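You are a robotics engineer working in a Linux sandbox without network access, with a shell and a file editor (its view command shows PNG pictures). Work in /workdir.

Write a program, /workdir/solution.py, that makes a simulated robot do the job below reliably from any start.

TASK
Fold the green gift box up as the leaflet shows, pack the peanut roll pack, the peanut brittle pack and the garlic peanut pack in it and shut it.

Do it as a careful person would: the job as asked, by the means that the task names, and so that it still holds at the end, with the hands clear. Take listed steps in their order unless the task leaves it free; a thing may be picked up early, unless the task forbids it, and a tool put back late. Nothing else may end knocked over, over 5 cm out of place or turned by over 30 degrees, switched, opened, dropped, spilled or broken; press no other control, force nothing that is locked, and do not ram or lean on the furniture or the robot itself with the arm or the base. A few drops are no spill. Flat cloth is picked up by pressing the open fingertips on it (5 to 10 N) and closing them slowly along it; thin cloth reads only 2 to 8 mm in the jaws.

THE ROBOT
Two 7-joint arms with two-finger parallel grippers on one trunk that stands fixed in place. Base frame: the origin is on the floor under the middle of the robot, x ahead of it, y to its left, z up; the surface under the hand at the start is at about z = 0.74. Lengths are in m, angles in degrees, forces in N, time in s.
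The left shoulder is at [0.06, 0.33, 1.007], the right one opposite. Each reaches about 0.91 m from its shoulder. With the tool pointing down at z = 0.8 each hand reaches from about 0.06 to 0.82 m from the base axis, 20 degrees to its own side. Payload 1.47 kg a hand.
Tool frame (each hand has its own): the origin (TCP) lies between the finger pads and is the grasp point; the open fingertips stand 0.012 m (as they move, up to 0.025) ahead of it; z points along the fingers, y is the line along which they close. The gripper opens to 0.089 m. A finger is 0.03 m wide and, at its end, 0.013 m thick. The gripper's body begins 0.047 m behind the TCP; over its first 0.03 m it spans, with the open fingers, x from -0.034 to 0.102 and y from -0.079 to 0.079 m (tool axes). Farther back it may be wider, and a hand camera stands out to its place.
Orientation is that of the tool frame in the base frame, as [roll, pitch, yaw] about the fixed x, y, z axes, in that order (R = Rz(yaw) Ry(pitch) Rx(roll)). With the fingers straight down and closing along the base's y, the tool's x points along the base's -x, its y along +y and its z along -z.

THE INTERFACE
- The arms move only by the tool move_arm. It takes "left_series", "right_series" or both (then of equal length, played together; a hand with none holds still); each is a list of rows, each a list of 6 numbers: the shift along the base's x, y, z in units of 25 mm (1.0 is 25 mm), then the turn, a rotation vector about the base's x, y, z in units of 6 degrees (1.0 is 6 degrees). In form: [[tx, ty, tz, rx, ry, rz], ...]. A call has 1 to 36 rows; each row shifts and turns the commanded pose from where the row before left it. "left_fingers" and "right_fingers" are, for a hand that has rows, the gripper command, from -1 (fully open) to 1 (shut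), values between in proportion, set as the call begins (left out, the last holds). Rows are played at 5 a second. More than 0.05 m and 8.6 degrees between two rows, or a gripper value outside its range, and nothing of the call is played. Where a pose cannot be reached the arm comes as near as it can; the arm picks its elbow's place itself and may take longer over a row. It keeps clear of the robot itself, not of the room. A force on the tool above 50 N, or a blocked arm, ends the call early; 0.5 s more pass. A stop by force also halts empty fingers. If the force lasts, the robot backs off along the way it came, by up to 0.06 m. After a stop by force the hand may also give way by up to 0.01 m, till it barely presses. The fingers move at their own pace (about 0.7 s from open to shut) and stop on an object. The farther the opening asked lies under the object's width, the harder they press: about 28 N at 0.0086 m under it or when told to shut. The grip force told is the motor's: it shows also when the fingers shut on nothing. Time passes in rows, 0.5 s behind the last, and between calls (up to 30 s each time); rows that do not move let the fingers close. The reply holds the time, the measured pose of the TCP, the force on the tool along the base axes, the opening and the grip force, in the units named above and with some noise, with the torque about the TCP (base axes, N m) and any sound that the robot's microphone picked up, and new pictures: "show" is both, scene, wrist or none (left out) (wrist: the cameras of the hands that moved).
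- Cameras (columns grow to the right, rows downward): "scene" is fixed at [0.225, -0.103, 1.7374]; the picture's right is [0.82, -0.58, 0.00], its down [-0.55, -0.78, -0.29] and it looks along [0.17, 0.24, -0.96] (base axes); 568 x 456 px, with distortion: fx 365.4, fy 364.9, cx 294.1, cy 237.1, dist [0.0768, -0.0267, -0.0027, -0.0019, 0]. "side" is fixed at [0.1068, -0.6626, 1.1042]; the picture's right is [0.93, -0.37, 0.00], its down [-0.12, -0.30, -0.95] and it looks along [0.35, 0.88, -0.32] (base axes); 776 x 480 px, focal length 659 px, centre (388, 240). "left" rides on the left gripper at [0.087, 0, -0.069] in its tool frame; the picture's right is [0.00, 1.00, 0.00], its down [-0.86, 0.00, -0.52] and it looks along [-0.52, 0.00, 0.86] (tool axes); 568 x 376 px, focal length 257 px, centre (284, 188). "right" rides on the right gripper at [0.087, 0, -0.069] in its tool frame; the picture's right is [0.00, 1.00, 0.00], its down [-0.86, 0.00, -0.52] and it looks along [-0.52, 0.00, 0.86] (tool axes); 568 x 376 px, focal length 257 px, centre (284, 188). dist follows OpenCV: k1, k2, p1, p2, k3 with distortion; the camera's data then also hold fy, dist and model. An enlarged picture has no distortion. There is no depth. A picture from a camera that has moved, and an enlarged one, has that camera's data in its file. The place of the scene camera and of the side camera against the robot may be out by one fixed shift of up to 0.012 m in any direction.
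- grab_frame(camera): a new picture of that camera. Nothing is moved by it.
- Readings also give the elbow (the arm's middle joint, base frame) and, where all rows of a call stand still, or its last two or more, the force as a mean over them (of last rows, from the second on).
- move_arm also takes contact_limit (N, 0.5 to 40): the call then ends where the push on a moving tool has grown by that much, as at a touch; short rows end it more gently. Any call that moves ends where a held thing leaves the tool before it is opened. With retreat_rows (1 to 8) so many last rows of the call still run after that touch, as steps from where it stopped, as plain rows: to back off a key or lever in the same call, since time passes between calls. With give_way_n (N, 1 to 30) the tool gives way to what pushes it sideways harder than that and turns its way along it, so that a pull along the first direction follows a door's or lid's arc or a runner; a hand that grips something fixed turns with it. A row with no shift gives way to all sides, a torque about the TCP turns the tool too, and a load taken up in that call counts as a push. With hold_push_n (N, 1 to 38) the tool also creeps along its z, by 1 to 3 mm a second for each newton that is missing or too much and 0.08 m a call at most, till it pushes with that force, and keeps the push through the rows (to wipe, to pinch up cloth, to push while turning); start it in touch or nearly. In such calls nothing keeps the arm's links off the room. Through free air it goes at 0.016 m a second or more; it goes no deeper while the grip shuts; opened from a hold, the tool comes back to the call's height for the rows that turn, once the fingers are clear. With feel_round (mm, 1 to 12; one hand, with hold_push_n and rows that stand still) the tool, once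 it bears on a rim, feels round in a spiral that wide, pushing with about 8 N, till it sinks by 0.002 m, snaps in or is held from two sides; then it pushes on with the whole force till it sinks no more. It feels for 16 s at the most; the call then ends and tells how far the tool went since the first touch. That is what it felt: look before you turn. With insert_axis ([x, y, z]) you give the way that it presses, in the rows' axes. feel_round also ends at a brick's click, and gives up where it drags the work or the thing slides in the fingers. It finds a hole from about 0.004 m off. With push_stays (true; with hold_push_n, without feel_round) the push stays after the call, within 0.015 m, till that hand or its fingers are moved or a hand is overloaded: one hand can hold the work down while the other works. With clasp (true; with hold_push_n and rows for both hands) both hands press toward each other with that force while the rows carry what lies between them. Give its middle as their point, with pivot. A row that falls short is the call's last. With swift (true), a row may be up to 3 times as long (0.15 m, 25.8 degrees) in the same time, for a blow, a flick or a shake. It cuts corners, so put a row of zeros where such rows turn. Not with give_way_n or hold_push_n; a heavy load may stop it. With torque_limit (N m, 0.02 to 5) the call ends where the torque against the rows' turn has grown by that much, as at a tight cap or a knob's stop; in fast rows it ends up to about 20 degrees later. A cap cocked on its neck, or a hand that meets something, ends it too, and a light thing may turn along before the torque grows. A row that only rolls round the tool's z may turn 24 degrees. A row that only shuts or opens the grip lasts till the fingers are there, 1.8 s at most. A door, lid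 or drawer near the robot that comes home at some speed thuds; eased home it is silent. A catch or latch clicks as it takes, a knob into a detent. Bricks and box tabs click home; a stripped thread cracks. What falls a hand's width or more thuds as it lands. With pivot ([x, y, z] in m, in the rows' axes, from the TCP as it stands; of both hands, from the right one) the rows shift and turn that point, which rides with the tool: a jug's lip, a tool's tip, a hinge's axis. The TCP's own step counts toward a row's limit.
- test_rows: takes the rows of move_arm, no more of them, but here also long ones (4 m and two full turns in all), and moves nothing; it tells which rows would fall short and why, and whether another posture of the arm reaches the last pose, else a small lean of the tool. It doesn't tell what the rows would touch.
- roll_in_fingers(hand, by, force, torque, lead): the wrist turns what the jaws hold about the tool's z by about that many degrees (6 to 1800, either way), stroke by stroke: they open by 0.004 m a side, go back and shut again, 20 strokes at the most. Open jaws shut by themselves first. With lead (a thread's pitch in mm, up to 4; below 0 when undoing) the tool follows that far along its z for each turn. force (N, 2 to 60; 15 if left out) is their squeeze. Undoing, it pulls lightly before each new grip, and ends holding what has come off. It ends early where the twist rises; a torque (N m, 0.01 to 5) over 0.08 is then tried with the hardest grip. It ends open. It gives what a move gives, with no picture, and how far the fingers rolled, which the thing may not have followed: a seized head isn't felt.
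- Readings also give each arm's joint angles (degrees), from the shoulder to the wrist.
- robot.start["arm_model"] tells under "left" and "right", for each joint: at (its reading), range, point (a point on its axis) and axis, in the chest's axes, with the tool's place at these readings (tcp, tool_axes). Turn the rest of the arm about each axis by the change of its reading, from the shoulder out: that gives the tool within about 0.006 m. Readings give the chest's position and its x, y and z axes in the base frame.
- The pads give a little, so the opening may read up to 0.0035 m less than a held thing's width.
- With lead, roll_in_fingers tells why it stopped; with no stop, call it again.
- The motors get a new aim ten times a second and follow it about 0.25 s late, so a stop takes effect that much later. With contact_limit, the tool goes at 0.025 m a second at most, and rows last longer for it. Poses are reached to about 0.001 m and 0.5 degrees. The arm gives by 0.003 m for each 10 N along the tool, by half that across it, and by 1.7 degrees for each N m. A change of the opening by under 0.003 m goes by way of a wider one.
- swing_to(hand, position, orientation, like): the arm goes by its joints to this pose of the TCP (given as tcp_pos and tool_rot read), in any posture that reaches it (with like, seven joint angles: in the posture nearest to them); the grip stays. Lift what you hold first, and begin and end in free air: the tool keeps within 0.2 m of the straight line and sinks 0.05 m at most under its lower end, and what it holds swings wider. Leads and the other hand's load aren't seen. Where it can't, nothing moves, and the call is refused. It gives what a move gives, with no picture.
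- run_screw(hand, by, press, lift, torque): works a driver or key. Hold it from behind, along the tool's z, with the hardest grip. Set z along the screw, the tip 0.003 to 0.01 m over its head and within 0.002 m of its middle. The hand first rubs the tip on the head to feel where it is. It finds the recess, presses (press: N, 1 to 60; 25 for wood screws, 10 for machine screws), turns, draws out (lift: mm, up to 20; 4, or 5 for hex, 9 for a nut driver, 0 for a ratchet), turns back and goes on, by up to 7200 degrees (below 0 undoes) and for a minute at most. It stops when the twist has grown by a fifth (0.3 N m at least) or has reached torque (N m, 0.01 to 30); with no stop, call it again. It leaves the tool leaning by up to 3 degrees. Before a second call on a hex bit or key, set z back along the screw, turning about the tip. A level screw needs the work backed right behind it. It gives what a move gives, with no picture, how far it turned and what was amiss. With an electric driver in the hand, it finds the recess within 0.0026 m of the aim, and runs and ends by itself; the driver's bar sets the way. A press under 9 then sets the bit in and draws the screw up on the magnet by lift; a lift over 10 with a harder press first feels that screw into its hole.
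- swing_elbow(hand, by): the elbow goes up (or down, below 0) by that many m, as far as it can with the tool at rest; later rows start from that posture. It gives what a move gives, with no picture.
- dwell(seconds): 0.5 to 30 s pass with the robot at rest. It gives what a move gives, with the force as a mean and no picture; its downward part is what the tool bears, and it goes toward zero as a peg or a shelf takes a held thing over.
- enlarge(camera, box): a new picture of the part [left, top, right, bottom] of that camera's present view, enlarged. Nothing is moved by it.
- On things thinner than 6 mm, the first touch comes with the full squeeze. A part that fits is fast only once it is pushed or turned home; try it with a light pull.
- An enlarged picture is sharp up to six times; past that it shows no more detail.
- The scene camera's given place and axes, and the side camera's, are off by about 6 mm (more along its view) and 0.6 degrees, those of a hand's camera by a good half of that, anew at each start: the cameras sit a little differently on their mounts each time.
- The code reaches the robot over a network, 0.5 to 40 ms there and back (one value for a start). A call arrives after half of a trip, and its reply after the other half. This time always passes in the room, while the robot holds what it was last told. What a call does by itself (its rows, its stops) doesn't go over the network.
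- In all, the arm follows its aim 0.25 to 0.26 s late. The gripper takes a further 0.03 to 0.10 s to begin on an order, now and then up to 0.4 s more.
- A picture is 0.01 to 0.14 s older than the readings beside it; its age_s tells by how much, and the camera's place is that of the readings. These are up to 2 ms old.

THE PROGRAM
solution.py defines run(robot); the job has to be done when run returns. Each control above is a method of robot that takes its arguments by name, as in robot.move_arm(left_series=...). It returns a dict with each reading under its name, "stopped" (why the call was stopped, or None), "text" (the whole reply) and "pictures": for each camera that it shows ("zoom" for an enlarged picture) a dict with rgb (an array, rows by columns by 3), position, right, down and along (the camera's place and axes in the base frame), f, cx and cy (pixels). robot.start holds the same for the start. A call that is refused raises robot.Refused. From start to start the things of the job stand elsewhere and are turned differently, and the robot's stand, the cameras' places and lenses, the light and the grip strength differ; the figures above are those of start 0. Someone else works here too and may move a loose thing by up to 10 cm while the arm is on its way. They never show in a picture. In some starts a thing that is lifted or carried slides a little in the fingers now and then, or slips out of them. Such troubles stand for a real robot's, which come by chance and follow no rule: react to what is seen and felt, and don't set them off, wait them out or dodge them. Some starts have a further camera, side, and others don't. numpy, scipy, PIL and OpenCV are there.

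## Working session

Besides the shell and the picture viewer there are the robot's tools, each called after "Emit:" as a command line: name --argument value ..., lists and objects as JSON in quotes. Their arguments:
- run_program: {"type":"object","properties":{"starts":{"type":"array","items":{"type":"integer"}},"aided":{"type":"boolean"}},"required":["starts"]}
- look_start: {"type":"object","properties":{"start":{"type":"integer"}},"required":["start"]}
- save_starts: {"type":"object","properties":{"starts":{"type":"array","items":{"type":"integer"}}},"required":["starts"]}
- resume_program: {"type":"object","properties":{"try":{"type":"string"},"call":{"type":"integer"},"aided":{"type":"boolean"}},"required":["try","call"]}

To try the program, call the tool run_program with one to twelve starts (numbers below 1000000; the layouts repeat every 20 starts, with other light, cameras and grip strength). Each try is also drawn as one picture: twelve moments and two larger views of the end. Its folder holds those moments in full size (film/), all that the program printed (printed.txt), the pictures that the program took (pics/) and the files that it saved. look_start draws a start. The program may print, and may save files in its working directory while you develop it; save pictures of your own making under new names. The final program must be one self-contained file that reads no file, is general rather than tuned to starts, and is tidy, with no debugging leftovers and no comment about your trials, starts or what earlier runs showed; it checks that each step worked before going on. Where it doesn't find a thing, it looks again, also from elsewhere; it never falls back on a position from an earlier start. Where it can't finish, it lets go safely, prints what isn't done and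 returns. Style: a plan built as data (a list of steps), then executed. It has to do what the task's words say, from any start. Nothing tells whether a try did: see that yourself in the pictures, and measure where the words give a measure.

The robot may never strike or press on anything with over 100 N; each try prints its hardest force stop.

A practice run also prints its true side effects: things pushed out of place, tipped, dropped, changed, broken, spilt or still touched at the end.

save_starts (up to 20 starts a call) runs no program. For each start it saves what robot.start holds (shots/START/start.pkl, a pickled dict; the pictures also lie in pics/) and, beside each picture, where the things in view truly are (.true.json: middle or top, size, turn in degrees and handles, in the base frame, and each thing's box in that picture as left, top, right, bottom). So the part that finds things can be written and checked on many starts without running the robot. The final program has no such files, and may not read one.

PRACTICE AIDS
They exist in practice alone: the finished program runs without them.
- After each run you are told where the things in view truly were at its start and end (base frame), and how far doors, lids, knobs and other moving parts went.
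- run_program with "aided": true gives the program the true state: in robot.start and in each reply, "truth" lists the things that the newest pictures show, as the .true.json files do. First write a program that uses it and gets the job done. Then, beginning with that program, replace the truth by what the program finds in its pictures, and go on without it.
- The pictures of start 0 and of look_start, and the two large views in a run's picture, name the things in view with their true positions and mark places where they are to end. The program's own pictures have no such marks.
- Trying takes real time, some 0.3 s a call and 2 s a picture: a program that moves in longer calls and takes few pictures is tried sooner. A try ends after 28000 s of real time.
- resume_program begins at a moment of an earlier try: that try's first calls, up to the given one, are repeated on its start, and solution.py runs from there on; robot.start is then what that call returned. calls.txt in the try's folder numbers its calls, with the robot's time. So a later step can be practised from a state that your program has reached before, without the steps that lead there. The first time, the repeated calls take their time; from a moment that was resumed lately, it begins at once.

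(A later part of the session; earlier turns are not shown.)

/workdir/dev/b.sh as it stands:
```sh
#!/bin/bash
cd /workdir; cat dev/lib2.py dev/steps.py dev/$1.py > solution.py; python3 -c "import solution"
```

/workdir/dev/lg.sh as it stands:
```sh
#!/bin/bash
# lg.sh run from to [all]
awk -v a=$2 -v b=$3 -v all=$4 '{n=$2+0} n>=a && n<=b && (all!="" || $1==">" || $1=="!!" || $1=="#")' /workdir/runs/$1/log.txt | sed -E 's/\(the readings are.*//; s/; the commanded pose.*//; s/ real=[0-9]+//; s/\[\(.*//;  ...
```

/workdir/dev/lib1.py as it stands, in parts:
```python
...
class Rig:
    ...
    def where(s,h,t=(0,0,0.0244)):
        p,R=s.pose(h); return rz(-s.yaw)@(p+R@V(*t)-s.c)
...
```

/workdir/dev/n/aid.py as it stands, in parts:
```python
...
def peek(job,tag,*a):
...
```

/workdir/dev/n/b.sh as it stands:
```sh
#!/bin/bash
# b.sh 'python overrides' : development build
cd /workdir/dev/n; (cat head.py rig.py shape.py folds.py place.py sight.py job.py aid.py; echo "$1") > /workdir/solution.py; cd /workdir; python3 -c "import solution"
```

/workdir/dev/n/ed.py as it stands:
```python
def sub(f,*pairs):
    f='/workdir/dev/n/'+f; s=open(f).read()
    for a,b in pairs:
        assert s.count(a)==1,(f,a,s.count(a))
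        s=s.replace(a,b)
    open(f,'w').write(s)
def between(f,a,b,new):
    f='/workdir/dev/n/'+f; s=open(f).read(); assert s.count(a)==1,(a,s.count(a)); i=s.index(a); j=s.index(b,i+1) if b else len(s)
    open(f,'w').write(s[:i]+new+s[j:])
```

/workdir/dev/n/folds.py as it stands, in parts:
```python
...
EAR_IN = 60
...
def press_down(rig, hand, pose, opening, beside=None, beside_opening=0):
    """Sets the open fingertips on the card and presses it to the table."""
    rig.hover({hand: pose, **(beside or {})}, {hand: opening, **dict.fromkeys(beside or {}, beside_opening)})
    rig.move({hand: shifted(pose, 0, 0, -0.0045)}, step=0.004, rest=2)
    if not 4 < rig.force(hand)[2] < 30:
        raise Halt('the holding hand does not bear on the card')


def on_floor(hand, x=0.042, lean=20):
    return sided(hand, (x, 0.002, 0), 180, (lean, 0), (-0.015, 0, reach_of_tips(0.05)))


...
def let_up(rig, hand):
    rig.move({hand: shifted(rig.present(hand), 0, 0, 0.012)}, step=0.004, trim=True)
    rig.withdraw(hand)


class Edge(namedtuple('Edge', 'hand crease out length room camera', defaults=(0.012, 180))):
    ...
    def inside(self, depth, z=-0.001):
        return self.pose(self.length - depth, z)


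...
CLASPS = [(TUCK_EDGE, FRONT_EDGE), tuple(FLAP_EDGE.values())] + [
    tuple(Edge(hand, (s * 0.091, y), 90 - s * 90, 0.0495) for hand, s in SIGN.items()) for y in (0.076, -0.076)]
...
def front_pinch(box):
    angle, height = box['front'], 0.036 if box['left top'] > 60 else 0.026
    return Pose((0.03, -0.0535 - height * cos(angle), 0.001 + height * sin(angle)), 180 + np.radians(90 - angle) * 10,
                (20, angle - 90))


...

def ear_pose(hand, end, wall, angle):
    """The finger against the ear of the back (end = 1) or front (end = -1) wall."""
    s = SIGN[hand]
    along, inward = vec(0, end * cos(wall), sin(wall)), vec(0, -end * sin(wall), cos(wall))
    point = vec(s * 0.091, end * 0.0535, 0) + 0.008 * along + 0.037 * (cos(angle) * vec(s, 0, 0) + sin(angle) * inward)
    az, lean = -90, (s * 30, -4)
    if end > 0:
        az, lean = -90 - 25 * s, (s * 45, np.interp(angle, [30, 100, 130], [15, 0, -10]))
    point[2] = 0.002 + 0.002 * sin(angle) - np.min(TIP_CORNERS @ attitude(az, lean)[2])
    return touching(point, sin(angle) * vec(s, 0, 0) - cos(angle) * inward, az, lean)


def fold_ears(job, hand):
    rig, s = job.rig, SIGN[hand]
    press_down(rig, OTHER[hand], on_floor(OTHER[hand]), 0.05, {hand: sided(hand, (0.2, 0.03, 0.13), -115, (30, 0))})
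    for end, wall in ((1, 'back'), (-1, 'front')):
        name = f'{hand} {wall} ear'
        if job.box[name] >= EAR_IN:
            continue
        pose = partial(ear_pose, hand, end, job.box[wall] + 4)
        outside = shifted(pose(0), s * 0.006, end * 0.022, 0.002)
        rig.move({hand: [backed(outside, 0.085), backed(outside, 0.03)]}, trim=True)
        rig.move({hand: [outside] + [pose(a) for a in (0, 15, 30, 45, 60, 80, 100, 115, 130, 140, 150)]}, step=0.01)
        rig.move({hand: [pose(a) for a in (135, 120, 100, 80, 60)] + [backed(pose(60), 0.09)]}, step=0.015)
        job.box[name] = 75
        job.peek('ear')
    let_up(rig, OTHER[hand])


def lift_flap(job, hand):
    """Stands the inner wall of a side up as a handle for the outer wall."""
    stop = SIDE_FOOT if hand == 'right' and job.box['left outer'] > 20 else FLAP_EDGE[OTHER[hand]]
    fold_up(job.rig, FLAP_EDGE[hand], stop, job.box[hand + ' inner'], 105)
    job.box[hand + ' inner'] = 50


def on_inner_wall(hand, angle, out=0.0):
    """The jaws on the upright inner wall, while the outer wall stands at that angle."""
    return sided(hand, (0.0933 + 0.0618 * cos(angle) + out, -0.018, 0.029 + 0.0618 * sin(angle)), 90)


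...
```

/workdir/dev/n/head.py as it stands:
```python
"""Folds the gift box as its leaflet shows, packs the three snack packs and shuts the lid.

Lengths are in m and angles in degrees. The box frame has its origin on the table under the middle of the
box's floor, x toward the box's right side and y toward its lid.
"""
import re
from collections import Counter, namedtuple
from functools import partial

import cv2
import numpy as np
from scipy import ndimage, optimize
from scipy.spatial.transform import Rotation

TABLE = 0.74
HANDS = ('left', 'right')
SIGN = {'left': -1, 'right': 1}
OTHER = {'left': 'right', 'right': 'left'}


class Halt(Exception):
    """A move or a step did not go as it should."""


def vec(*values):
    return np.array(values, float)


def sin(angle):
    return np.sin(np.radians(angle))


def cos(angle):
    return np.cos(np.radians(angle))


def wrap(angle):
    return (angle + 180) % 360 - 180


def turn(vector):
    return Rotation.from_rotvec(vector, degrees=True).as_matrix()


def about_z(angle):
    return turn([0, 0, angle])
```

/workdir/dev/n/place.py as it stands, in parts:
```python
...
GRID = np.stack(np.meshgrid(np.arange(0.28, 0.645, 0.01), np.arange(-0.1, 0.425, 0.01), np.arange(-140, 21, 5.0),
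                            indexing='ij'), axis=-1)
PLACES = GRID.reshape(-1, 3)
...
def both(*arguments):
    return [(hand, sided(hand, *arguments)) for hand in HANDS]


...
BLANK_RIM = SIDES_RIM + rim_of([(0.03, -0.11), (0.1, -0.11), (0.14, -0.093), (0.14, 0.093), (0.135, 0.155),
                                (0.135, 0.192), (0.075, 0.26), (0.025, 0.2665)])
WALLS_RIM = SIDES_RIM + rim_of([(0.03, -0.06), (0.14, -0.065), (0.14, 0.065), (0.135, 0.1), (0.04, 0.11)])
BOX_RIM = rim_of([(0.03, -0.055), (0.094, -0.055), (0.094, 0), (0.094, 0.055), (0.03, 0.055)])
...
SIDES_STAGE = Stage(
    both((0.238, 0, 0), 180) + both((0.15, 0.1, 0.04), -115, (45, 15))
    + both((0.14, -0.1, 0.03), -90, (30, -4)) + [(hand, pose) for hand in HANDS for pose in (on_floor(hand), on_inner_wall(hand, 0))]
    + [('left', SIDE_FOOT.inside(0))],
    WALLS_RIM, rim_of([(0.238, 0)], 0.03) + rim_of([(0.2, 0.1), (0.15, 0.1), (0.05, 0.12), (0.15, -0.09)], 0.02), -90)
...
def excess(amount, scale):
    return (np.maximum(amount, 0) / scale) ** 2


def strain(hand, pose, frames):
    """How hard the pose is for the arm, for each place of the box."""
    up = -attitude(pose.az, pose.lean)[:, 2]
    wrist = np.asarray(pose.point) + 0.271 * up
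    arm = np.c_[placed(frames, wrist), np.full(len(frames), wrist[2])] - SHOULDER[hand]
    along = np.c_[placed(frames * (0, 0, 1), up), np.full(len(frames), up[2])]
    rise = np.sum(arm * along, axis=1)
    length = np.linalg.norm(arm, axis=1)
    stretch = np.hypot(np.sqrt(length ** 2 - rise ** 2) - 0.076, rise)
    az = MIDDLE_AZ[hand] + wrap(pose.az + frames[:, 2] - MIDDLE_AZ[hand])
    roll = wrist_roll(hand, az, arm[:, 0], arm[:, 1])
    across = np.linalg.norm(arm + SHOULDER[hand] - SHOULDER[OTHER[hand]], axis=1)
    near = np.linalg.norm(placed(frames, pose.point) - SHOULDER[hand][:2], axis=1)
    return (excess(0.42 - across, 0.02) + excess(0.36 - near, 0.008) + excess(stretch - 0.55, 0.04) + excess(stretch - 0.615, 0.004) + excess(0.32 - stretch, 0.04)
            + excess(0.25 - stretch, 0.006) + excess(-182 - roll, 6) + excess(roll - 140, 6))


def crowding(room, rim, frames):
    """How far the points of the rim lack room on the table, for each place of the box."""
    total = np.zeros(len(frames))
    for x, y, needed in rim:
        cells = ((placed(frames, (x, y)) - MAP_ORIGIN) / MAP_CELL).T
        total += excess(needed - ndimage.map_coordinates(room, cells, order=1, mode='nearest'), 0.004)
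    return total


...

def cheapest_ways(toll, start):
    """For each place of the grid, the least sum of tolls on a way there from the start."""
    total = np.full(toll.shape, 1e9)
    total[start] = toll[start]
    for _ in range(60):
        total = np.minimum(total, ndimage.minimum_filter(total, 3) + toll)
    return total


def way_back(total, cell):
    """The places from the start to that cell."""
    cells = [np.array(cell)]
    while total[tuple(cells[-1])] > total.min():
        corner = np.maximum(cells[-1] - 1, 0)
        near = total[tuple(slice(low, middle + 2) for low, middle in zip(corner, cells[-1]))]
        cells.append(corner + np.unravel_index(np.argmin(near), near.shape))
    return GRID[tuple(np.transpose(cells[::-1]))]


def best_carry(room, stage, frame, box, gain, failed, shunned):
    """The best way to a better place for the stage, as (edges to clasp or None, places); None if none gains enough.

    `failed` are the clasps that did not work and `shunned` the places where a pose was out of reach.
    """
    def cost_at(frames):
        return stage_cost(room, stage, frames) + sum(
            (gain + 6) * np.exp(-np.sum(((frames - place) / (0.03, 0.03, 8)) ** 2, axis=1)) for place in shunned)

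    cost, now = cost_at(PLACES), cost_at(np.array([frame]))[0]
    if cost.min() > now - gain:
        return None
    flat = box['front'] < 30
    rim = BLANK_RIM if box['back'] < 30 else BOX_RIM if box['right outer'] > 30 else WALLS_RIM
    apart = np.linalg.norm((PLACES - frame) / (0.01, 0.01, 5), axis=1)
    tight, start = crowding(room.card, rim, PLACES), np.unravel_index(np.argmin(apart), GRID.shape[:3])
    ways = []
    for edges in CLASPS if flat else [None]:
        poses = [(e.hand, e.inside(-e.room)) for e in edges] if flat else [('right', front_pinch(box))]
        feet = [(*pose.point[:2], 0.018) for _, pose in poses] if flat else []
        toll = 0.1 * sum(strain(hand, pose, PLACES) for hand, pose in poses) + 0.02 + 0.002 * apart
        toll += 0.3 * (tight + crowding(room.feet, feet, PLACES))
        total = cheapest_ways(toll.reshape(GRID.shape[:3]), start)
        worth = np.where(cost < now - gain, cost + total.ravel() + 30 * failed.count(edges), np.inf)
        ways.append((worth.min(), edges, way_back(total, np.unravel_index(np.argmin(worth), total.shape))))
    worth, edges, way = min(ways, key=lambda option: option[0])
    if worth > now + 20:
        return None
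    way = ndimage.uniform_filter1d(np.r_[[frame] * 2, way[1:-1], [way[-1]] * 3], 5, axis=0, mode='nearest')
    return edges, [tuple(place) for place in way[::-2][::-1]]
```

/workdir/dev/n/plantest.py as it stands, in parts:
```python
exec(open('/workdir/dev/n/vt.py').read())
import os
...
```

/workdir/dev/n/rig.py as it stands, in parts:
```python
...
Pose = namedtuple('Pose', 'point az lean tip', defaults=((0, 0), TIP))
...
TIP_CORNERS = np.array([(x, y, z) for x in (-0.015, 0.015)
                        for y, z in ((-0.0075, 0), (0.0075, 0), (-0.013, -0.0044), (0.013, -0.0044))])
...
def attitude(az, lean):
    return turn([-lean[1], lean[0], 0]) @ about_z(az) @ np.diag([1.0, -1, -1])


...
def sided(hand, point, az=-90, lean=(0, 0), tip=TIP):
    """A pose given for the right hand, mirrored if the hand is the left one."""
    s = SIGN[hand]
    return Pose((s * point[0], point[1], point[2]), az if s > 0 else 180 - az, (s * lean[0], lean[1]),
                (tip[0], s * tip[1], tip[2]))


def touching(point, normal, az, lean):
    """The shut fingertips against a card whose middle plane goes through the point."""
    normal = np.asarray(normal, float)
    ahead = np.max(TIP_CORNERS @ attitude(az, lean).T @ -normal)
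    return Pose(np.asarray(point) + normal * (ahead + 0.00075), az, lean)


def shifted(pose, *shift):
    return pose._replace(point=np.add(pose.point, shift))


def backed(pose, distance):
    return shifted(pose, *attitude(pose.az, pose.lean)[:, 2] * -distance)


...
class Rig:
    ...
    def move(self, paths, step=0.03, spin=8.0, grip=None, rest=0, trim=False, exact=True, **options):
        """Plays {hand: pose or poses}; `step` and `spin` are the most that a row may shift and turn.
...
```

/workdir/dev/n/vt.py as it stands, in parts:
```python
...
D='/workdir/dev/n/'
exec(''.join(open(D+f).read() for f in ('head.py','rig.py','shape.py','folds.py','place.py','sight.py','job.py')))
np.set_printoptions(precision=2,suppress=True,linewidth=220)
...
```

```bash
cd /workdir; cat > /tmp/e.py <<'E'
import sys; sys.path.insert(0,'/workdir/dev/n'); from ed import *
between('place.py',"    return (excess(0.42 - across","def crowding",'''    return (excess(0.38 - across, 0.03) + excess(0.26 - across, 0.002) + excess(0.36 - near, 0.008)
            + excess(stretch - 0.55, 0.04) + excess(stretch - 0.615, 0.004) + excess(0.32 - stretch, 0.04)
            + excess(0.25 - stretch, 0.006) + excess(-182 - roll, 6) + excess(roll - 140, 6))


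''')
between('place.py',"def cheapest_ways","def way_back",'''def cheapest_ways(toll, entry):
    """For each place of the grid, the least sum of tolls on a way there, with the entry fee of where it begins."""
    toll = toll.reshape(GRID.shape[:3])
    total = entry.reshape(toll.shape) + toll
    for _ in range(50):
        total = np.minimum(total, ndimage.minimum_filter(total, 3) + toll)
    return total


''')
between('place.py',"    cost, now = cost_at(PLACES)","    worth, edges, way = min(",'''    now = cost_at(np.array([frame]))[0]
    cost = cost_at(PLACES) if now > gain else np.zeros(1)
    if cost.min() > now - gain:
        return None
    flat = box['front'] < 30
    rim = BLANK_RIM if box['back'] < 30 else BOX_RIM if box['right outer'] > 30 else WALLS_RIM
    apart = np.linalg.norm((PLACES - frame) / (0.01, 0.01, 5), axis=1)
    tight, tolls, ways = crowding(room.card, rim, PLACES), {}, []
    for edges in CLASPS if flat else [None]:
        poses = [(e.hand, e.inside(-e.room)) for e in edges] if flat else [('right', front_pinch(box))]
        feet = [(*pose.point[:2], 0.018) for _, pose in poses] if flat else []
        tolls[edges] = (0.1 * sum(strain(hand, pose, PLACES) for hand, pose in poses) + 0.02 + 0.002 * apart
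                        + 0.3 * (tight + crowding(room.feet, feet, PLACES)))
    cost = np.where(cost < now - gain, cost, 1e9)
    # The blank may take two carries, with a change of clasp between them.
    cost = np.min([cost] + [10 + cheapest_ways(toll, cost).ravel() for toll in tolls.values() if flat], axis=0)
    for edges, toll in tolls.items():
        total = cheapest_ways(toll, np.where(apart == apart.min(), 0, 1e9))
        worth = cost + total.ravel() + 30 * failed.count(edges)
        ways.append((worth.min(), edges, way_back(total, np.unravel_index(np.argmin(worth), total.shape))))
''')
sub('place.py',("+ both((0.14, -0.1, 0.03), -90, (30, -4)) + [(hand, pose)","+ both((0.14, -0.1, 0.03), 90, (30, -4))\n    + [(hand, pose)"))
between('folds.py',"def ear_pose","def lift_flap",'''def ear_pose(hand, end, wall, az, angle):
    """The finger against the ear of the back (end = 1) or front (end = -1) wall."""
    s = SIGN[hand]
    along, inward = vec(0, end * cos(wall), sin(wall)), vec(0, -end * sin(wall), cos(wall))
    point = vec(s * 0.091, end * 0.0535, 0) + 0.008 * along + 0.037 * (cos(angle) * vec(s, 0, 0) + sin(angle) * inward)
    lean = (s * 45, np.interp(angle, [30, 100, 130], [15, 0, -10])) if end > 0 else (s * 30, -8 - 4 * sin(az))
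    point[2] = 0.002 + 0.002 * sin(angle) - np.min(TIP_CORNERS @ attitude(az, lean)[2])
    return touching(point, sin(angle) * vec(s, 0, 0) - cos(angle) * inward, az, lean)


def fold_ears(job, hand):
    rig, s = job.rig, SIGN[hand]
    press_down(rig, OTHER[hand], on_floor(OTHER[hand]), 0.05, {hand: sided(hand, (0.2, 0.03, 0.13), -115, (30, 0))})
    # Where the wrist cannot roll that far, the hand meets the front ear with its camera turned the other way.
    front_az = min((-90, 90), key=lambda az: strain(hand, ear_pose(hand, -1, 80, az, 0), np.array([rig.frame]))[0]
                   + 5 * (az > 0))
    for end, wall, az in ((1, 'back', -90 - 25 * s), (-1, 'front', front_az)):
        name = f'{hand} {wall} ear'
        if job.box[name] >= EAR_IN:
            continue
        pose = partial(ear_pose, hand, end, job.box[wall] + 4, az)
        outside = shifted(pose(0), s * 0.006, end * 0.022, 0.002)
        clear = [sided(hand, (0.2, -0.05, 0.12), side, (20, 0)) for side in (-115, 90) if az > 0]
        rig.move({hand: clear + [backed(outside, 0.085), backed(outside, 0.03)]}, trim=True)
        rig.move({hand: [outside] + [pose(a) for a in (0, 15, 30, 45, 60, 80, 100, 115, 130, 140, 150)]}, step=0.01)
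        rig.move({hand: [pose(a) for a in (135, 120, 100, 80, 60)] + [backed(pose(60), 0.09)]}, step=0.015)
        job.box[name] = 75
        job.peek('ear')
    let_up(rig, OTHER[hand])


''')
E
cat dev/n/ed.py; python3 /tmp/e.py; time python3 dev/n/plantest.py 0 1 2 3 4 6 7 8 9 10 11 13 15 16 17
```

```text
def sub(f,*pairs):
    f='/workdir/dev/n/'+f; s=open(f).read()
    for a,b in pairs:
        assert s.count(a)==1,(f,a,s.count(a))
        s=s.replace(a,b)
    open(f,'w').write(s)
def between(f,a,b,new):
    f='/workdir/dev/n/'+f; s=open(f).read(); assert s.count(a)==1,(a,s.count(a)); i=s.index(a); j=s.index(b,i+1) if b else len(s)
    open(f,'w').write(s[:i]+new+s[j:])
0 [ 0.47  0.22 19.53] |W0 46,15,-40 st0 c3 |S 52,18,-90 c2 c0 |L 56,14,-75 c2 |P 51,12,-85 c2
1 [   0.33    0.21 -108.94] |W2 38,18,-70 st6 |W0 43,11,-35 st4 c3 |S 52,19,-90 c2 |R 51,19,-90 c0 |L 52,10,-75 c3 |P 49,11,-80 c1
2 [  0.41   0.3  -94.46] |W2 43,23,-65 st2 |W0 46,19,-40 gap10 st1 c7 |S 50,26,-95 gap9 c3 |R 53,26,-85 c0 |L 55,16,-75 c4 |P 51,13,-80 c3
3 [  0.4    0.2  -75.77] |W0 43,7,-40 st5 c1 |S 51,16,-95 c1 c0 |L 50,2,-85 c1 c1
4 [   0.46    0.09 -110.13] |W2 44,6,-55 st0 c0 |S 51,15,-95 c2 c0 |L 58,7,-80 c0 |P 48,5,-85 c0
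6 [  0.43   0.17 -48.75] |W0 46,11,-45 st0 c0 |S 51,16,-95 c1 c0 |L 54,6,-80 c0 |P 49,6,-85 c0
7 [  0.41   0.18 -22.64] |W0 43,12,-35 gap10 st0 c3 |S 52,19,-90 c2 |R 51,19,-90 c0 |L 52,10,-75 c3 |P 45,6,-85 c1
8 [  0.56   0.14 -26.07] |W0 47,11,-50 st0 c0 |S 51,16,-95 c1 c0 |L 59,7,-80 c0 |P 48,5,-85 c0
9 [  0.54   0.12 -51.58] |W0 46,8,-50 st2 c0 |S 51,16,-95 c1 c0 |L 59,7,-80 c0 |P 48,5,-85 c0
10 [  0.4    0.12 -26.87] |W0 43,7,-40 gap7 st0 c1 |S 51,16,-95 c1 c0 |L 52,2,-85 c0 c2
11 [  0.38   0.04 -56.38] |W0 43,5,-55 st0 c0 |S 51,15,-95 c2 c0 |L 56,6,-80 c0 |P 48,5,-85 c0
13 [   0.38   -0.   -121.29] |W2 44,2,-35 st2 c3 |S 53,11,-90 c2 |R 52,11,-90 c0 |L 52,1,-85 c0 c3
15 [  0.42   0.13 -35.16] |W0 46,11,-50 st0 c0 |S 51,16,-95 c1 c0 |L 56,6,-80 c0 |P 48,5,-85 c0
16 [  0.37   0.07 -78.61] |W0 44,6,-45 st0 c0 |S 53,11,-90 c2 c0 |L 55,2,-85 c0 |P 48,5,-85 c0
17 [  0.36   0.29 -78.28] |W2 40,28,-65 st8 |W0 45,22,-40 gap9 st9 c26 |S 49,32,-90 c6 |R 54,27,-85 c0 |L 53,19,-70 c6 |P 50,18,-85 c8
real	0m42.625s
user	0m42.242s
sys	0m0.260s
```

```bash
cd /workdir; cat > /tmp/e.py <<'E'
import sys; sys.path.insert(0,'/workdir/dev/n'); from ed import *
between('folds.py',"    # Where the wrist cannot roll","    for end, wall, az in","")
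sub('folds.py',("for end, wall, az in ((1, 'back', -90 - 25 * s), (-1, 'front', front_az)):","for end, wall in ((1, 'back'), (-1, 'front')):"),
("job.box[wall] + 4, az)","job.box[wall] + 4)"),("def ear_pose(hand, end, wall, az, angle)","def ear_pose(hand, end, wall, angle)"),
("    lean = (s * 45, np.interp(angle, [30, 100, 130], [15, 0, -10])) if end > 0 else (s * 30, -8 - 4 * sin(az))\n",
"""    az, lean = (-90, (30, -4)) if hand == 'right' else (90, (-30, -12))
    if end > 0:
        az, lean = -90 - 25 * s, (s * 45, np.interp(angle, [30, 100, 130], [15, 0, -10]))
"""),
("""        clear = [sided(hand, (0.2, -0.05, 0.12), side, (20, 0)) for side in (-115, 90) if az > 0]
        rig.move({hand: clear + [backed""","""        turned = [Pose((-0.19, -0.06, 0.11), az, (-20, -5)) for az in (-65, 90) if outside.az == 90]
        rig.move({hand: turned + [backed"""))
sub('place.py',("+ both((0.14, -0.1, 0.03), 90, (30, -4))\n    + [(hand, pose) for hand in HANDS for pose in (on_floor(hand), on_inner_wall(hand, 0))]",
"\n    + [(hand, pose) for hand in HANDS for pose in (ear_pose(hand, -1, 80, 0), on_floor(hand), on_inner_wall(hand, 0))]"),("(45, 15))\n    \n","(45, 15))\n"))
E
python3 /tmp/e.py; grep -n -A5 "^SIDES_STAGE" dev/n/place.py; python3 dev/n/plantest.py 0 2 8 17; dev/lg.sh 059_start8 60 330 | cut -c1-170
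```

```text
33:SIDES_STAGE = Stage(
34-    both((0.238, 0, 0), 180) + both((0.15, 0.1, 0.04), -115, (45, 15))
35-    + [(hand, pose) for hand in HANDS for pose in (ear_pose(hand, -1, 80, 0), on_floor(hand), on_inner_wall(hand, 0))]
36-    + [('left', SIDE_FOOT.inside(0))],
37-    WALLS_RIM, rim_of([(0.238, 0)], 0.03) + rim_of([(0.2, 0.1), (0.15, 0.1), (0.05, 0.12), (0.15, -0.09)], 0.02), -90)
38-BOX_FEET = rim_of([(0.094, -0.055), (0.094, 0.055), (0, -0.06)], 0.03) + rim_of([(0.14, 0.13), (0.05, 0.13)], 0.02)
0 [ 0.47  0.22 19.53] |W0 46,15,-40 st0 c3 |S 49,25,-90 c2 c2 |L 56,14,-75 c2 |P 51,12,-85 c2
2 [  0.41   0.3  -94.46] |W2 43,23,-65 st2 |W0 46,19,-40 gap10 st1 c7 |S 48,26,-95 gap9 c2 |R 53,26,-85 c0 |L 55,16,-75 c4 |P 51,13,-80 c3
8 [  0.56   0.14 -26.07] |W0 47,11,-50 st0 c0 |S 53,5,-90 c1 c0 c3 c2
17 [  0.36   0.29 -78.28] |W2 40,28,-65 st8 |W0 45,22,-40 gap9 st9 c26 |S 47,32,-90 c4 |R 54,27,-85 c0 |L 53,19,-70 c6 |P 50,18,-85 c8
 > 73 look q0.99 [477 118 -49] moved [-1.2 9.5] 1 F76 T64 | E[0.9 -0.1] 0 
# 73 raise back wall t=167
 !! 88 row 4 (right hand): held thing left tool
 > 96 look q0.87 [482 119 -49] moved [1.8 3.8] 0 F77 B54 L15 T14 | E[0.8 0 ] 0 L=19 T=0 RW=0 
# 96 crease back wall t=220
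 > 111 look q0.77 [480 117 -48] moved [0.6 -3.1] 1 F70 B74 L23 T6 | E[0.5 0.4] 0 L=20 
# 111 move box for sides t=264
 > 123 look q0.75 [545 61 -89] moved [-0.9 4.6] 1 F66 B76 L18 RFE-5 RBE8 RO-8 RI9 | E[1.2 4.6] 1 F=70 B=73 T=5 
# 123 fold left ears in t=287
 !! 129 row 5 (right hand): held thing left tool
 > 143 look q0.78 [566 23 -76] moved [38.2 20.4] 13 F64 B71 L23 T13 LBE50 RBE10 RO-6 RI7 | E[0.7 2.4] 1 L=16 T=47 LW=23 RW=0 
# 143 move box for sides t=338
 > 156 look q0.91 [541 60 -90] moved [0.4 0.7] -0 F64 B67 L18 T43 LBE51 LW21 RBE5 | E[0.4 0.7] 1 T=47 
# 156 fold left ears in t=362
 > 175 look q0.95 [550 55 -96] moved [4.7 9.7] -6 F59 B60 L19 T62 LFE73 LBE80 LI-4 LW26 RBE4 | E[0.2 0.3] 1 LFE=90 
# 175 fold right ears in t=414
 > 192 look q0.78 [566 90 -91] moved [-36.3 11.8] 6 F71 B63 L17 T63 LFE73 LBE80 LW26 RFE72 RBE81 RW4 | E[0.4 0.1] 0 T=59 LFE=89 RFE=29 RW=0 
# 192 stand left inner wall up t=459
 > 215 look q0.78 [566 91 -91] moved [-1 -0.4] -0 F71 B65 L15 T64 LFE73 LBE80 LI44 LW26 RFE72 RBE80 | E[0.4 0.7] 0 T=59 LFE=89 RFE=29 
# 215 raise left outer wall t=506
 > 233 look q0.74 [567 92 -89] moved [-1.2 1 ] 1 F71 B62 L17 T62 LFE73 LBE80 LO41 LI33 LW36 RFE71 RBE81 RI4 | E[0.2 0.8] 1 T=58 LFE=90 LW=23 RFE=29 
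# 233 stand right inner wall up t=542
 > 257 look q0.76 [567 90 -89] moved [1.8 0.3] 0 F70 B62 L18 T61 LFE73 LBE79 LO51 LI32 LW38 RFE47 RBE82 RI45 | E[1.1 1.1] -0 T=58 LFE=90 LW=23 RFE=29 
# 257 raise right outer wall t=591
 !! 264 row 3 (left hand): held thing left tool
 > 278 look q0.90 [567 88 -90] moved [1.7 0.1] -1 F59 B58 L20 T59 LFE73 LBE80 LO54 LI25 LW26 RFE52 RBE82 RO37 RI34 | E[0.7 0.2] 0 L=16 LFE=89 LO=49 LW=23 
# 278 roll right inner wall over till its tabs click t=637
 !! 293 row 4 (right hand): held thing left tool
 !! 301 heard: click, click
 > 311 look q0.77 [578 95 -96] moved [-6.3 10.6] -6 F86 B84 T54 LFE73 LO55 LI26 LW18 RW5 | E[-0.7 -0.4] -0 T=48 LFE=90 LO=49 RW=0 
# 311 move box for left tabs t=694
 > 324 look q0.83 [511 -41 -90] moved [0.6 0.9] 0 F86 B83 T53 LFE73 LO57 LI21 LW19 | E[0.6 0.9] 0 T=48 LO=49 LI=29 
# 324 roll left inner wall over till its tabs click t=719
```

```bash
cd /workdir; dev/n/b.sh "PEEK=('halt','lid','roll','ear','swing','tuck','packs'); SYNC=True"
```

```text
(no output)
```

Emit:
run_program --starts '[20,21,22,23,25,28,32,33,34,37,38,39]' --aided true

```text
start 20: the program ran to its end; ended at 1149 s after 588 calls; force stops 1, the hardest at 50 N; side effects: none; picture: runs/060_start20/film.png
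truly, at the start (base frame, m): green gift box middle [0.473, 0.224, 0.741], turned 19.0 degrees; peanut roll pack middle [0.395, -0.055, 0.754], turned -162.0 degrees; green gift box inside top [0.472, 0.228, 0.742], turned 19.0 degrees; peanut brittle pack middle [0.417, -0.134, 0.754], turned -165.0 degrees; garlic peanut pack middle [0.439, -0.213, 0.754], turned -168.0 degrees; snack tray middle [0.417, -0.134, 0.746], turned -164.0 degrees; green gift box right back ear middle [0.554, 0.338, 0.741], turned to 0.0 degrees (shut 90.0, open 0.0); green gift box right outer wall middle [0.588, 0.265, 0.741], turned to -0.0 degrees (shut 90.0, open 0.0); green gift box right wall top middle [0.617, 0.275, 0.741], turned to 0.0 degrees (shut 90.0, open 0.0); green gift box right lid wing middle [0.519, 0.414, 0.741], turned to 0.0 degrees (shut 90.0, open 0.0); green gift box right inner wall middle [0.646, 0.285, 0.741], turned to 0.0 degrees (shut 90.0, open 0.0); gift box leaflet middle [0.81, 0.287, 0.873], turned -86.0 degrees; green gift box back wall middle [0.446, 0.301, 0.741], turned to -0.0 degrees (shut 90.0, open 0.0); green gift box lid middle [0.419, 0.378, 0.741], turned to -0.0 degrees (shut 90.0, open 0.0); green gift box right front ear middle [0.608, 0.186, 0.741], turned to -0.0 degrees (shut 90.0, open 0.0); green gift box front wall middle [0.5, 0.147, 0.741], turned to 0.0 degrees (shut 90.0, open 0.0)
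truly, at the end (base frame, m): green gift box middle [0.501, 0.12, 0.741], turned -82.0 degrees; peanut roll pack middle [0.395, -0.055, 0.754], turned -162.0 degrees; green gift box inside top [0.504, 0.121, 0.742], turned -82.0 degrees; peanut brittle pack middle [0.508, 0.059, 0.752], turned 8.0 degrees; garlic peanut pack middle [0.497, 0.12, 0.752], turned 7.0 degrees; green gift box left wall top middle [0.488, 0.211, 0.798], turned to 86.4 degrees (shut 90.0, open 0.0); green gift box right wall top middle [0.513, 0.03, 0.798], turned to 86.2 degrees (shut 90.0, open 0.0); green gift box left back ear middle [0.52, 0.215, 0.77], turned to 89.4 degrees (shut 90.0, open 0.0); green gift box left lid wing middle [0.494, 0.206, 0.774], turned to 89.0 degrees (shut 90.0, open 0.0); green gift box lid middle [0.506, 0.121, 0.796], turned to 97.0 degrees (shut 90.0, open 0.0); green gift box front wall middle [0.446, 0.113, 0.769], turned to 86.7 degrees (shut 90.0, open 0.0); green gift box left inner wall middle [0.488, 0.208, 0.77], turned to 92.9 degrees (shut 90.0, open 0.0); green gift box left outer wall middle [0.487, 0.213, 0.77], turned to 89.5 degrees (shut 90.0, open 0.0); green gift box tuck flap middle [0.452, 0.113, 0.768], turned to 81.9 degrees (shut 90.0, open 0.0); green gift box right front ear middle [0.482, 0.026, 0.769], turned to 89.4 degrees (shut 90.0, open 0.0); green gift box back wall middle [0.556, 0.128, 0.77], turned to 85.3 degrees (shut 90.0, open 0.0)
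truly, parts that move: green gift box right back ear turns from 90 (shut) to 0 (open) degrees: 0 at the start, -12.2 to 152.3 on the way, 89.4 at the end; green gift box right outer wall turns from 90 (shut) to 0 (open) degrees: -0 at the start, -0.1 to 90.4 on the way, 89.5 at the end; green gift box right wall top turns from 90 (shut) to 0 (open) degrees: 0 at the start, -2.9 to 88.8 on the way, 86.2 at the end; green gift box right lid wing turns from 90 (shut) to 0 (open) degrees: 0 at the start, 0 to 145.2 on the way, 87.8 at the end; green gift box right inner wall turns from 90 (shut) to 0 (open) degrees: 0 at the start, 0 to 136.6 on the way, 94 at the end; green gift box back wall turns from 90 (shut) to 0 (open) degrees: -0 at the start, -0.2 to 150.1 on the way, 85.3 at the end; green gift box lid turns from 90 (shut) to 0 (open) degrees: -0 at the start, -54.3 to 97 on the way, 97 at the end; green gift box right front ear turns from 90 (shut) to 0 (open) degrees: -0 at the start, -9.5 to 151.5 on the way, 89.4 at the end
Trying to move the box to a handy place for the long walls: stopped in row 5 (left hand): the force on the tool passed its limit at 50 N (the readings are from after the stop); the commanded pose is now the measured one.
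The box is folded, packed and shut.
END 588 t=1149 real=2066

start 21: the program ran to its end; ended at 1142 s after 597 calls; force stops 0; side effects: none; picture: runs/060_start21/film.png
truly, at the start (base frame, m): green gift box middle [0.328, 0.211, 0.741], turned -109.0 degrees; peanut roll pack middle [0.349, -0.26, 0.754], turned -21.0 degrees; green gift box inside top [0.332, 0.21, 0.742], turned -109.0 degrees; peanut brittle pack middle [0.381, -0.184, 0.754], turned -24.0 degrees; garlic peanut pack middle [0.414, -0.109, 0.754], turned -27.0 degrees; green gift box left lid wing middle [0.518, 0.259, 0.741], turned to 0.0 degrees (shut 90.0, open 0.0); green gift box left back ear middle [0.441, 0.293, 0.741], turned to 0.0 degrees (shut 90.0, open 0.0); green gift box lid middle [0.482, 0.159, 0.741], turned to -0.0 degrees (shut 90.0, open 0.0); green gift box back wall middle [0.405, 0.185, 0.741], turned to -0.0 degrees (shut 90.0, open 0.0); snack tray middle [0.381, -0.184, 0.746], turned -23.0 degrees; green gift box left outer wall middle [0.367, 0.327, 0.741], turned to -0.0 degrees (shut 90.0, open 0.0); green gift box left wall top middle [0.377, 0.356, 0.741], turned to 0.0 degrees (shut 90.0, open 0.0); green gift box tuck flap middle [0.555, 0.133, 0.741], turned to -0.0 degrees (shut 90.0, open 0.0); green gift box left inner wall middle [0.387, 0.385, 0.741], turned to 0.0 degrees (shut 90.0, open 0.0); green gift box right lid wing middle [0.449, 0.058, 0.741], turned to 0.0 degrees (shut 90.0, open 0.0); gift box leaflet middle [0.755, 0.3, 0.873], turned -86.0 degrees
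truly, at the end (base frame, m): green gift box middle [0.476, 0.107, 0.741], turned -78.0 degrees; peanut roll pack middle [0.464, 0.167, 0.752], turned -169.0 degrees; green gift box inside top [0.48, 0.108, 0.742], turned -78.0 degrees; peanut brittle pack middle [0.487, 0.048, 0.752], turned -167.0 degrees; garlic peanut pack middle [0.475, 0.107, 0.752], turned 13.0 degrees; green gift box left wall top middle [0.456, 0.196, 0.798], turned to 86.3 degrees (shut 90.0, open 0.0); green gift box right wall top middle [0.495, 0.018, 0.798], turned to 86.6 degrees (shut 90.0, open 0.0); green gift box left back ear middle [0.488, 0.203, 0.77], turned to 89.4 degrees (shut 90.0, open 0.0); green gift box lid middle [0.482, 0.108, 0.796], turned to 97.4 degrees (shut 90.0, open 0.0); green gift box left lid wing middle [0.463, 0.191, 0.774], turned to 90.4 degrees (shut 90.0, open 0.0); green gift box front wall middle [0.422, 0.095, 0.769], turned to 88.0 degrees (shut 90.0, open 0.0); green gift box tuck flap middle [0.428, 0.097, 0.768], turned to 81.4 degrees (shut 90.0, open 0.0); green gift box left inner wall middle [0.457, 0.193, 0.77], turned to 92.9 degrees (shut 90.0, open 0.0); green gift box left outer wall middle [0.456, 0.198, 0.77], turned to 89.5 degrees (shut 90.0, open 0.0); green gift box right front ear middle [0.465, 0.011, 0.769], turned to 89.5 degrees (shut 90.0, open 0.0); green gift box back wall middle [0.53, 0.119, 0.769], turned to 84.8 degrees (shut 90.0, open 0.0)
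truly, parts that move: green gift box left lid wing turns from 90 (shut) to 0 (open) degrees: 0 at the start, -1.6 to 152.4 on the way, 90.4 at the end; green gift box left back ear turns from 90 (shut) to 0 (open) degrees: 0 at the start, -14.4 to 151.3 on the way, 89.4 at the end; green gift box lid turns from 90 (shut) to 0 (open) degrees: -0 at the start, -53.3 to 97.5 on the way, 97.4 at the end; green gift box back wall turns from 90 (shut) to 0 (open) degrees: -0 at the start, -0.1 to 151.7 on the way, 84.8 at the end; green gift box left outer wall turns from 90 (shut) to 0 (open) degrees: -0 at the start, -0.1 to 92.9 on the way, 89.5 at the end; green gift box left wall top turns from 90 (shut) to 0 (open) degrees: 0 at the start, -3.1 to 87.9 on the way, 86.3 at the end; green gift box tuck flap turns from 90 (shut) to 0 (open) degrees: -0 at the start, -30.1 to 128.6 on the way, 81.4 at the end; green gift box left inner wall turns from 90 (shut) to 0 (open) degrees: 0 at the start, 0 to 139.6 on the way, 92.9 at the end
The box is folded, packed and shut.
END 597 t=1142 real=2096

start 22: the program ran to its end; ended at 567 s after 282 calls; force stops 0; side effects: none; picture: runs/060_start22/film.png
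truly, at the start (base frame, m): green gift box middle [0.407, 0.302, 0.741], turned -94.0 degrees; peanut roll pack middle [0.55, -0.042, 0.754], turned 136.0 degrees; green gift box inside top [0.411, 0.302, 0.742], turned -94.0 degrees; peanut brittle pack middle [0.492, -0.099, 0.754], turned 133.0 degrees; garlic peanut pack middle [0.433, -0.156, 0.754], turned 130.0 degrees; green gift box lid middle [0.569, 0.289, 0.741], turned to -0.0 degrees (shut 90.0, open 0.0); snack tray middle [0.492, -0.099, 0.746], turned 134.0 degrees; green gift box back wall middle [0.489, 0.296, 0.741], turned to -0.0 degrees (shut 90.0, open 0.0); green gift box left lid wing middle [0.579, 0.395, 0.741], turned to 0.0 degrees (shut 90.0, open 0.0); green gift box left back ear middle [0.496, 0.41, 0.741], turned to 0.0 degrees (shut 90.0, open 0.0); green gift box tuck flap middle [0.647, 0.283, 0.741], turned to -0.0 degrees (shut 90.0, open 0.0); green gift box right lid wing middle [0.562, 0.183, 0.741], turned to 0.0 degrees (shut 90.0, open 0.0); green gift box left outer wall middle [0.416, 0.423, 0.741], turned to -0.0 degrees (shut 90.0, open 0.0); green gift box right back ear middle [0.478, 0.182, 0.741], turned to 0.0 degrees (shut 90.0, open 0.0); green gift box left wall top middle [0.418, 0.454, 0.741], turned to 0.0 degrees (shut 90.0, open 0.0); green gift box left inner wall middle [0.421, 0.484, 0.741], turned to 0.0 degrees (shut 90.0, open 0.0)
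truly, at the end (base frame, m): green gift box middle [0.494, 0.268, 0.741], turned -91.0 degrees; peanut roll pack middle [0.519, -0.034, 0.754], turned 144.0 degrees; green gift box inside top [0.498, 0.267, 0.742], turned -91.0 degrees; peanut brittle pack middle [0.468, -0.099, 0.754], turned 142.0 degrees; garlic peanut pack middle [0.419, -0.164, 0.754], turned 139.0 degrees; green gift box tuck flap middle [0.616, 0.265, 0.914], turned to 6.4 degrees (shut 90.0, open 0.0); green gift box left lid wing middle [0.596, 0.371, 0.841], turned to 0.2 degrees (shut 90.0, open 0.0); green gift box lid middle [0.593, 0.265, 0.84], turned to 10.4 degrees (shut 90.0, open 0.0); green gift box left back ear middle [0.543, 0.363, 0.776], turned to 75.0 degrees (shut 90.0, open 0.0); green gift box right front ear middle [0.451, 0.173, 0.774], turned to 78.3 degrees (shut 90.0, open 0.0); green gift box left front ear middle [0.455, 0.365, 0.774], turned to 76.9 degrees (shut 90.0, open 0.0); green gift box right lid wing middle [0.591, 0.159, 0.841], turned to 0.1 degrees (shut 90.0, open 0.0); green gift box front wall middle [0.431, 0.269, 0.768], turned to 70.8 degrees (shut 90.0, open 0.0); green gift box back wall middle [0.562, 0.266, 0.766], turned to 60.2 degrees (shut 90.0, open 0.0); green gift box left outer wall middle [0.497, 0.389, 0.741], turned to 0.0 degrees (shut 90.0, open 0.0); green gift box left wall top middle [0.497, 0.42, 0.741], turned to 0.3 degrees (shut 90.0, open 0.0)
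truly, parts that move: green gift box lid turns from 90 (shut) to 0 (open) degrees: -0 at the start, -0 to 22.7 on the way, 10.4 at the end; green gift box back wall turns from 90 (shut) to 0 (open) degrees: -0 at the start, -0 to 151.8 on the way, 60.2 at the end; green gift box left lid wing turns from 90 (shut) to 0 (open) degrees: 0 at the start, 0 to 0.2 on the way, 0.2 at the end; green gift box left back ear turns from 90 (shut) to 0 (open) degrees: 0 at the start, -13.8 to 148.8 on the way, 75 at the end; green gift box tuck flap turns from 90 (shut) to 0 (open) degrees: -0 at the start, -35.2 to 124.9 on the way, 6.4 at the end; green gift box right lid wing turns from 90 (shut) to 0 (open) degrees: 0 at the start, 0 to 0.1 on the way, 0.1 at the end; green gift box left outer wall turns from 90 (shut) to 0 (open) degrees: -0 at the start, -0 to 0.5 on the way, 0 at the end; green gift box right back ear turns from 90 (shut) to 0 (open) degrees: 0 at the start, -13.8 to 152.7 on the way, 76.8 at the end
Trying to stand the left inner wall up: a finger does not stand on the bare table.
Trying to stand the left inner wall up: a finger does not stand on the bare table.
Trying to stand the left inner wall up: a finger does not stand on the bare table.
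Trying to stand the left inner wall up: a finger does not stand on the bare table.
Stopped: I could not stand the left inner wall up. Not done: raise the left outer wall; raise the right outer wall; roll the right inner wall over till its tabs click; roll the left inner wall over till its tabs click; put the roll pack in the box; put the brittle pack in the box; put the garlic pack in the box; fold the right lid wing; fold the left lid wing; fold the tuck flap; shut the lid.
END 282 t=567 real=971

start 23: the program ran to its end; ended at 1101 s after 567 calls; force stops 0; side effects: none; picture: runs/060_start23/film.png
truly, at the start (base frame, m): green gift box middle [0.397, 0.196, 0.741], turned -76.0 degrees; peanut roll pack middle [0.473, -0.286, 0.754], turned 52.0 degrees; green gift box inside top [0.401, 0.197, 0.742], turned -76.0 degrees; peanut brittle pack middle [0.411, -0.233, 0.754], turned 49.0 degrees; garlic peanut pack middle [0.348, -0.179, 0.754], turned 46.0 degrees; green gift box back wall middle [0.477, 0.216, 0.741], turned to -0.0 degrees (shut 90.0, open 0.0); green gift box right outer wall middle [0.428, 0.078, 0.741], turned to -0.0 degrees (shut 90.0, open 0.0); green gift box front wall middle [0.318, 0.175, 0.741], turned to 0.0 degrees (shut 90.0, open 0.0); green gift box right back ear middle [0.504, 0.105, 0.741], turned to 0.0 degrees (shut 90.0, open 0.0); green gift box right wall top middle [0.435, 0.048, 0.741], turned to 0.0 degrees (shut 90.0, open 0.0); green gift box lid middle [0.555, 0.236, 0.741], turned to -0.0 degrees (shut 90.0, open 0.0); green gift box right front ear middle [0.348, 0.065, 0.741], turned to -0.0 degrees (shut 90.0, open 0.0); green gift box left outer wall middle [0.367, 0.314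, 0.741], turned to -0.0 degrees (shut 90.0, open 0.0); green gift box left back ear middle [0.447, 0.326, 0.741], turned to 0.0 degrees (shut 90.0, open 0.0); snack tray middle [0.411, -0.233, 0.746], turned 50.0 degrees; green gift box right lid wing middle [0.583, 0.134, 0.741], turned to 0.0 degrees (shut 90.0, open 0.0)
truly, at the end (base frame, m): green gift box middle [0.485, 0.017, 0.741], turned -84.0 degrees; peanut roll pack middle [0.484, 0.077, 0.752], turned -175.0 degrees; green gift box inside top [0.489, 0.017, 0.742], turned -84.0 degrees; peanut brittle pack middle [0.493, -0.044, 0.752], turned -175.0 degrees; garlic peanut pack middle [0.48, 0.017, 0.752], turned -175.0 degrees; green gift box left wall top middle [0.476, 0.107, 0.798], turned to 88.8 degrees (shut 90.0, open 0.0); green gift box right wall top middle [0.495, -0.074, 0.798], turned to 85.2 degrees (shut 90.0, open 0.0); green gift box left back ear middle [0.508, 0.111, 0.77], turned to 89.4 degrees (shut 90.0, open 0.0); green gift box lid middle [0.491, 0.017, 0.796], turned to 96.7 degrees (shut 90.0, open 0.0); green gift box left lid wing middle [0.481, 0.102, 0.775], turned to 89.0 degrees (shut 90.0, open 0.0); green gift box front wall middle [0.432, 0.011, 0.769], turned to 89.9 degrees (shut 90.0, open 0.0); green gift box left outer wall middle [0.476, 0.11, 0.77], turned to 89.5 degrees (shut 90.0, open 0.0); green gift box left inner wall middle [0.476, 0.105, 0.77], turned to 90.5 degrees (shut 90.0, open 0.0); green gift box tuck flap middle [0.437, 0.012, 0.768], turned to 82.3 degrees (shut 90.0, open 0.0); green gift box right front ear middle [0.465, -0.077, 0.768], turned to 89.5 degrees (shut 90.0, open 0.0); gift box leaflet middle [0.78, 0.097, 0.873], turned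 -97.0 degrees
truly, parts that move: green gift box back wall turns from 90 (shut) to 0 (open) degrees: -0 at the start, -0.1 to 151.4 on the way, 85.5 at the end; green gift box right outer wall turns from 90 (shut) to 0 (open) degrees: -0 at the start, -0.1 to 90.4 on the way, 89.6 at the end; green gift box front wall turns from 90 (shut) to 0 (open) degrees: 0 at the start, 0 to 148.9 on the way, 89.9 at the end; green gift box right back ear turns from 90 (shut) to 0 (open) degrees: 0 at the start, -16.7 to 153.2 on the way, 89.4 at the end; green gift box right wall top turns from 90 (shut) to 0 (open) degrees: 0 at the start, -3 to 88 on the way, 85.2 at the end; green gift box lid turns from 90 (shut) to 0 (open) degrees: -0 at the start, -54.8 to 96.7 on the way, 96.7 at the end; green gift box right front ear turns from 90 (shut) to 0 (open) degrees: -0 at the start, -9.4 to 153.8 on the way, 89.5 at the end; green gift box left outer wall turns from 90 (shut) to 0 (open) degrees: -0 at the start, -0.1 to 93 on the way, 89.5 at the end
Trying to move the box to a handy place for the long walls: a finger does not stand on the bare table.
The box is folded, packed and shut.
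END 567 t=1101 real=2016

start 25: the program ran to its end; ended at 1160 s after 615 calls; force stops 1, the hardest at 50 N; side effects: none; picture: runs/060_start25/film.png
truly, at the start (base frame, m): green gift box middle [0.468, 0.118, 0.741], turned -73.0 degrees; peanut roll pack middle [0.457, -0.369, 0.754], turned -22.0 degrees; green gift box inside top [0.472, 0.119, 0.742], turned -73.0 degrees; peanut brittle pack middle [0.491, -0.294, 0.754], turned -25.0 degrees; garlic peanut pack middle [0.524, -0.219, 0.754], turned -28.0 degrees; green gift box right outer wall middle [0.503, 0.001, 0.741], turned to -0.0 degrees (shut 90.0, open 0.0); green gift box front wall middle [0.39, 0.095, 0.741], turned to 0.0 degrees (shut 90.0, open 0.0); green gift box right front ear middle [0.423, -0.014, 0.741], turned to -0.0 degrees (shut 90.0, open 0.0); green gift box right wall top middle [0.511, -0.028, 0.741], turned to 0.0 degrees (shut 90.0, open 0.0); green gift box back wall middle [0.547, 0.141, 0.741], turned to -0.0 degrees (shut 90.0, open 0.0); green gift box right back ear middle [0.577, 0.031, 0.741], turned to 0.0 degrees (shut 90.0, open 0.0); snack tray middle [0.491, -0.294, 0.746], turned -24.0 degrees; green gift box right inner wall middle [0.52, -0.057, 0.741], turned to 0.0 degrees (shut 90.0, open 0.0); green gift box left front ear middle [0.358, 0.205, 0.741], turned to -0.0 degrees (shut 90.0, open 0.0); green gift box left outer wall middle [0.433, 0.235, 0.741], turned to -0.0 degrees (shut 90.0, open 0.0); green gift box lid middle [0.624, 0.164, 0.741], turned to -0.0 degrees (shut 90.0, open 0.0)
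truly, at the end (base frame, m): green gift box middle [0.476, 0.05, 0.741], turned -84.0 degrees; peanut roll pack middle [0.465, 0.107, 0.752], turned -175.0 degrees; green gift box inside top [0.48, 0.05, 0.742], turned -84.0 degrees; peanut brittle pack middle [0.481, -0.006, 0.752], turned 5.0 degrees; garlic peanut pack middle [0.479, 0.052, 0.752], turned 5.0 degrees; green gift box tuck flap middle [0.563, 0.06, 0.902], turned to 86.8 degrees (shut 90.0, open 0.0); green gift box left lid wing middle [0.532, 0.143, 0.855], turned to 87.5 degrees (shut 90.0, open 0.0); green gift box lid middle [0.559, 0.059, 0.843], turned to -25.6 degrees (shut 90.0, open 0.0); green gift box left wall top middle [0.465, 0.141, 0.798], turned to 86.8 degrees (shut 90.0, open 0.0); green gift box right lid wing middle [0.551, -0.027, 0.855], turned to 91.5 degrees (shut 90.0, open 0.0); green gift box right wall top middle [0.486, -0.041, 0.798], turned to 85.6 degrees (shut 90.0, open 0.0); green gift box left back ear middle [0.497, 0.144, 0.77], turned to 89.4 degrees (shut 90.0, open 0.0); green gift box left inner wall middle [0.466, 0.138, 0.77], turned to 92.5 degrees (shut 90.0, open 0.0); green gift box left outer wall middle [0.465, 0.143, 0.77], turned to 89.5 degrees (shut 90.0, open 0.0); green gift box front wall middle [0.42, 0.044, 0.769], turned to 84.1 degrees (shut 90.0, open 0.0); green gift box right front ear middle [0.453, -0.044, 0.77], turned to 89.4 degrees (shut 90.0, open 0.0)
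truly, parts that move: green gift box right outer wall turns from 90 (shut) to 0 (open) degrees: -0 at the start, -1.8 to 90.4 on the way, 89.5 at the end; green gift box front wall turns from 90 (shut) to 0 (open) degrees: 0 at the start, 0 to 147.2 on the way, 84.1 at the end; green gift box right front ear turns from 90 (shut) to 0 (open) degrees: -0 at the start, -7 to 171.1 on the way, 89.4 at the end; green gift box right wall top turns from 90 (shut) to 0 (open) degrees: 0 at the start, -2.9 to 88.9 on the way, 85.6 at the end; green gift box back wall turns from 90 (shut) to 0 (open) degrees: -0 at the start, -0.1 to 150.3 on the way, 85.7 at the end; green gift box right back ear turns from 90 (shut) to 0 (open) degrees: 0 at the start, -12.9 to 152.2 on the way, 89.4 at the end; green gift box right inner wall turns from 90 (shut) to 0 (open) degrees: 0 at the start, 0 to 137.1 on the way, 94.8 at the end; green gift box left front ear turns from 90 (shut) to 0 (open) degrees: -0 at the start, -7 to 148.3 on the way, 89.4 at the end
Trying to raise the right outer wall: stopped in row 1 (left hand): the force on the tool passed its limit at 50 N (the readings are from after the stop); the commanded pose is now the measured one.
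Stopped: I could not fold the tuck flap. Not done: fold the tuck flap; shut the lid.
END 615 t=1160 real=2096

start 28: the program ran to its end; ended at 1054 s after 563 calls; force stops 0; side effects: none; picture: runs/060_start28/film.png
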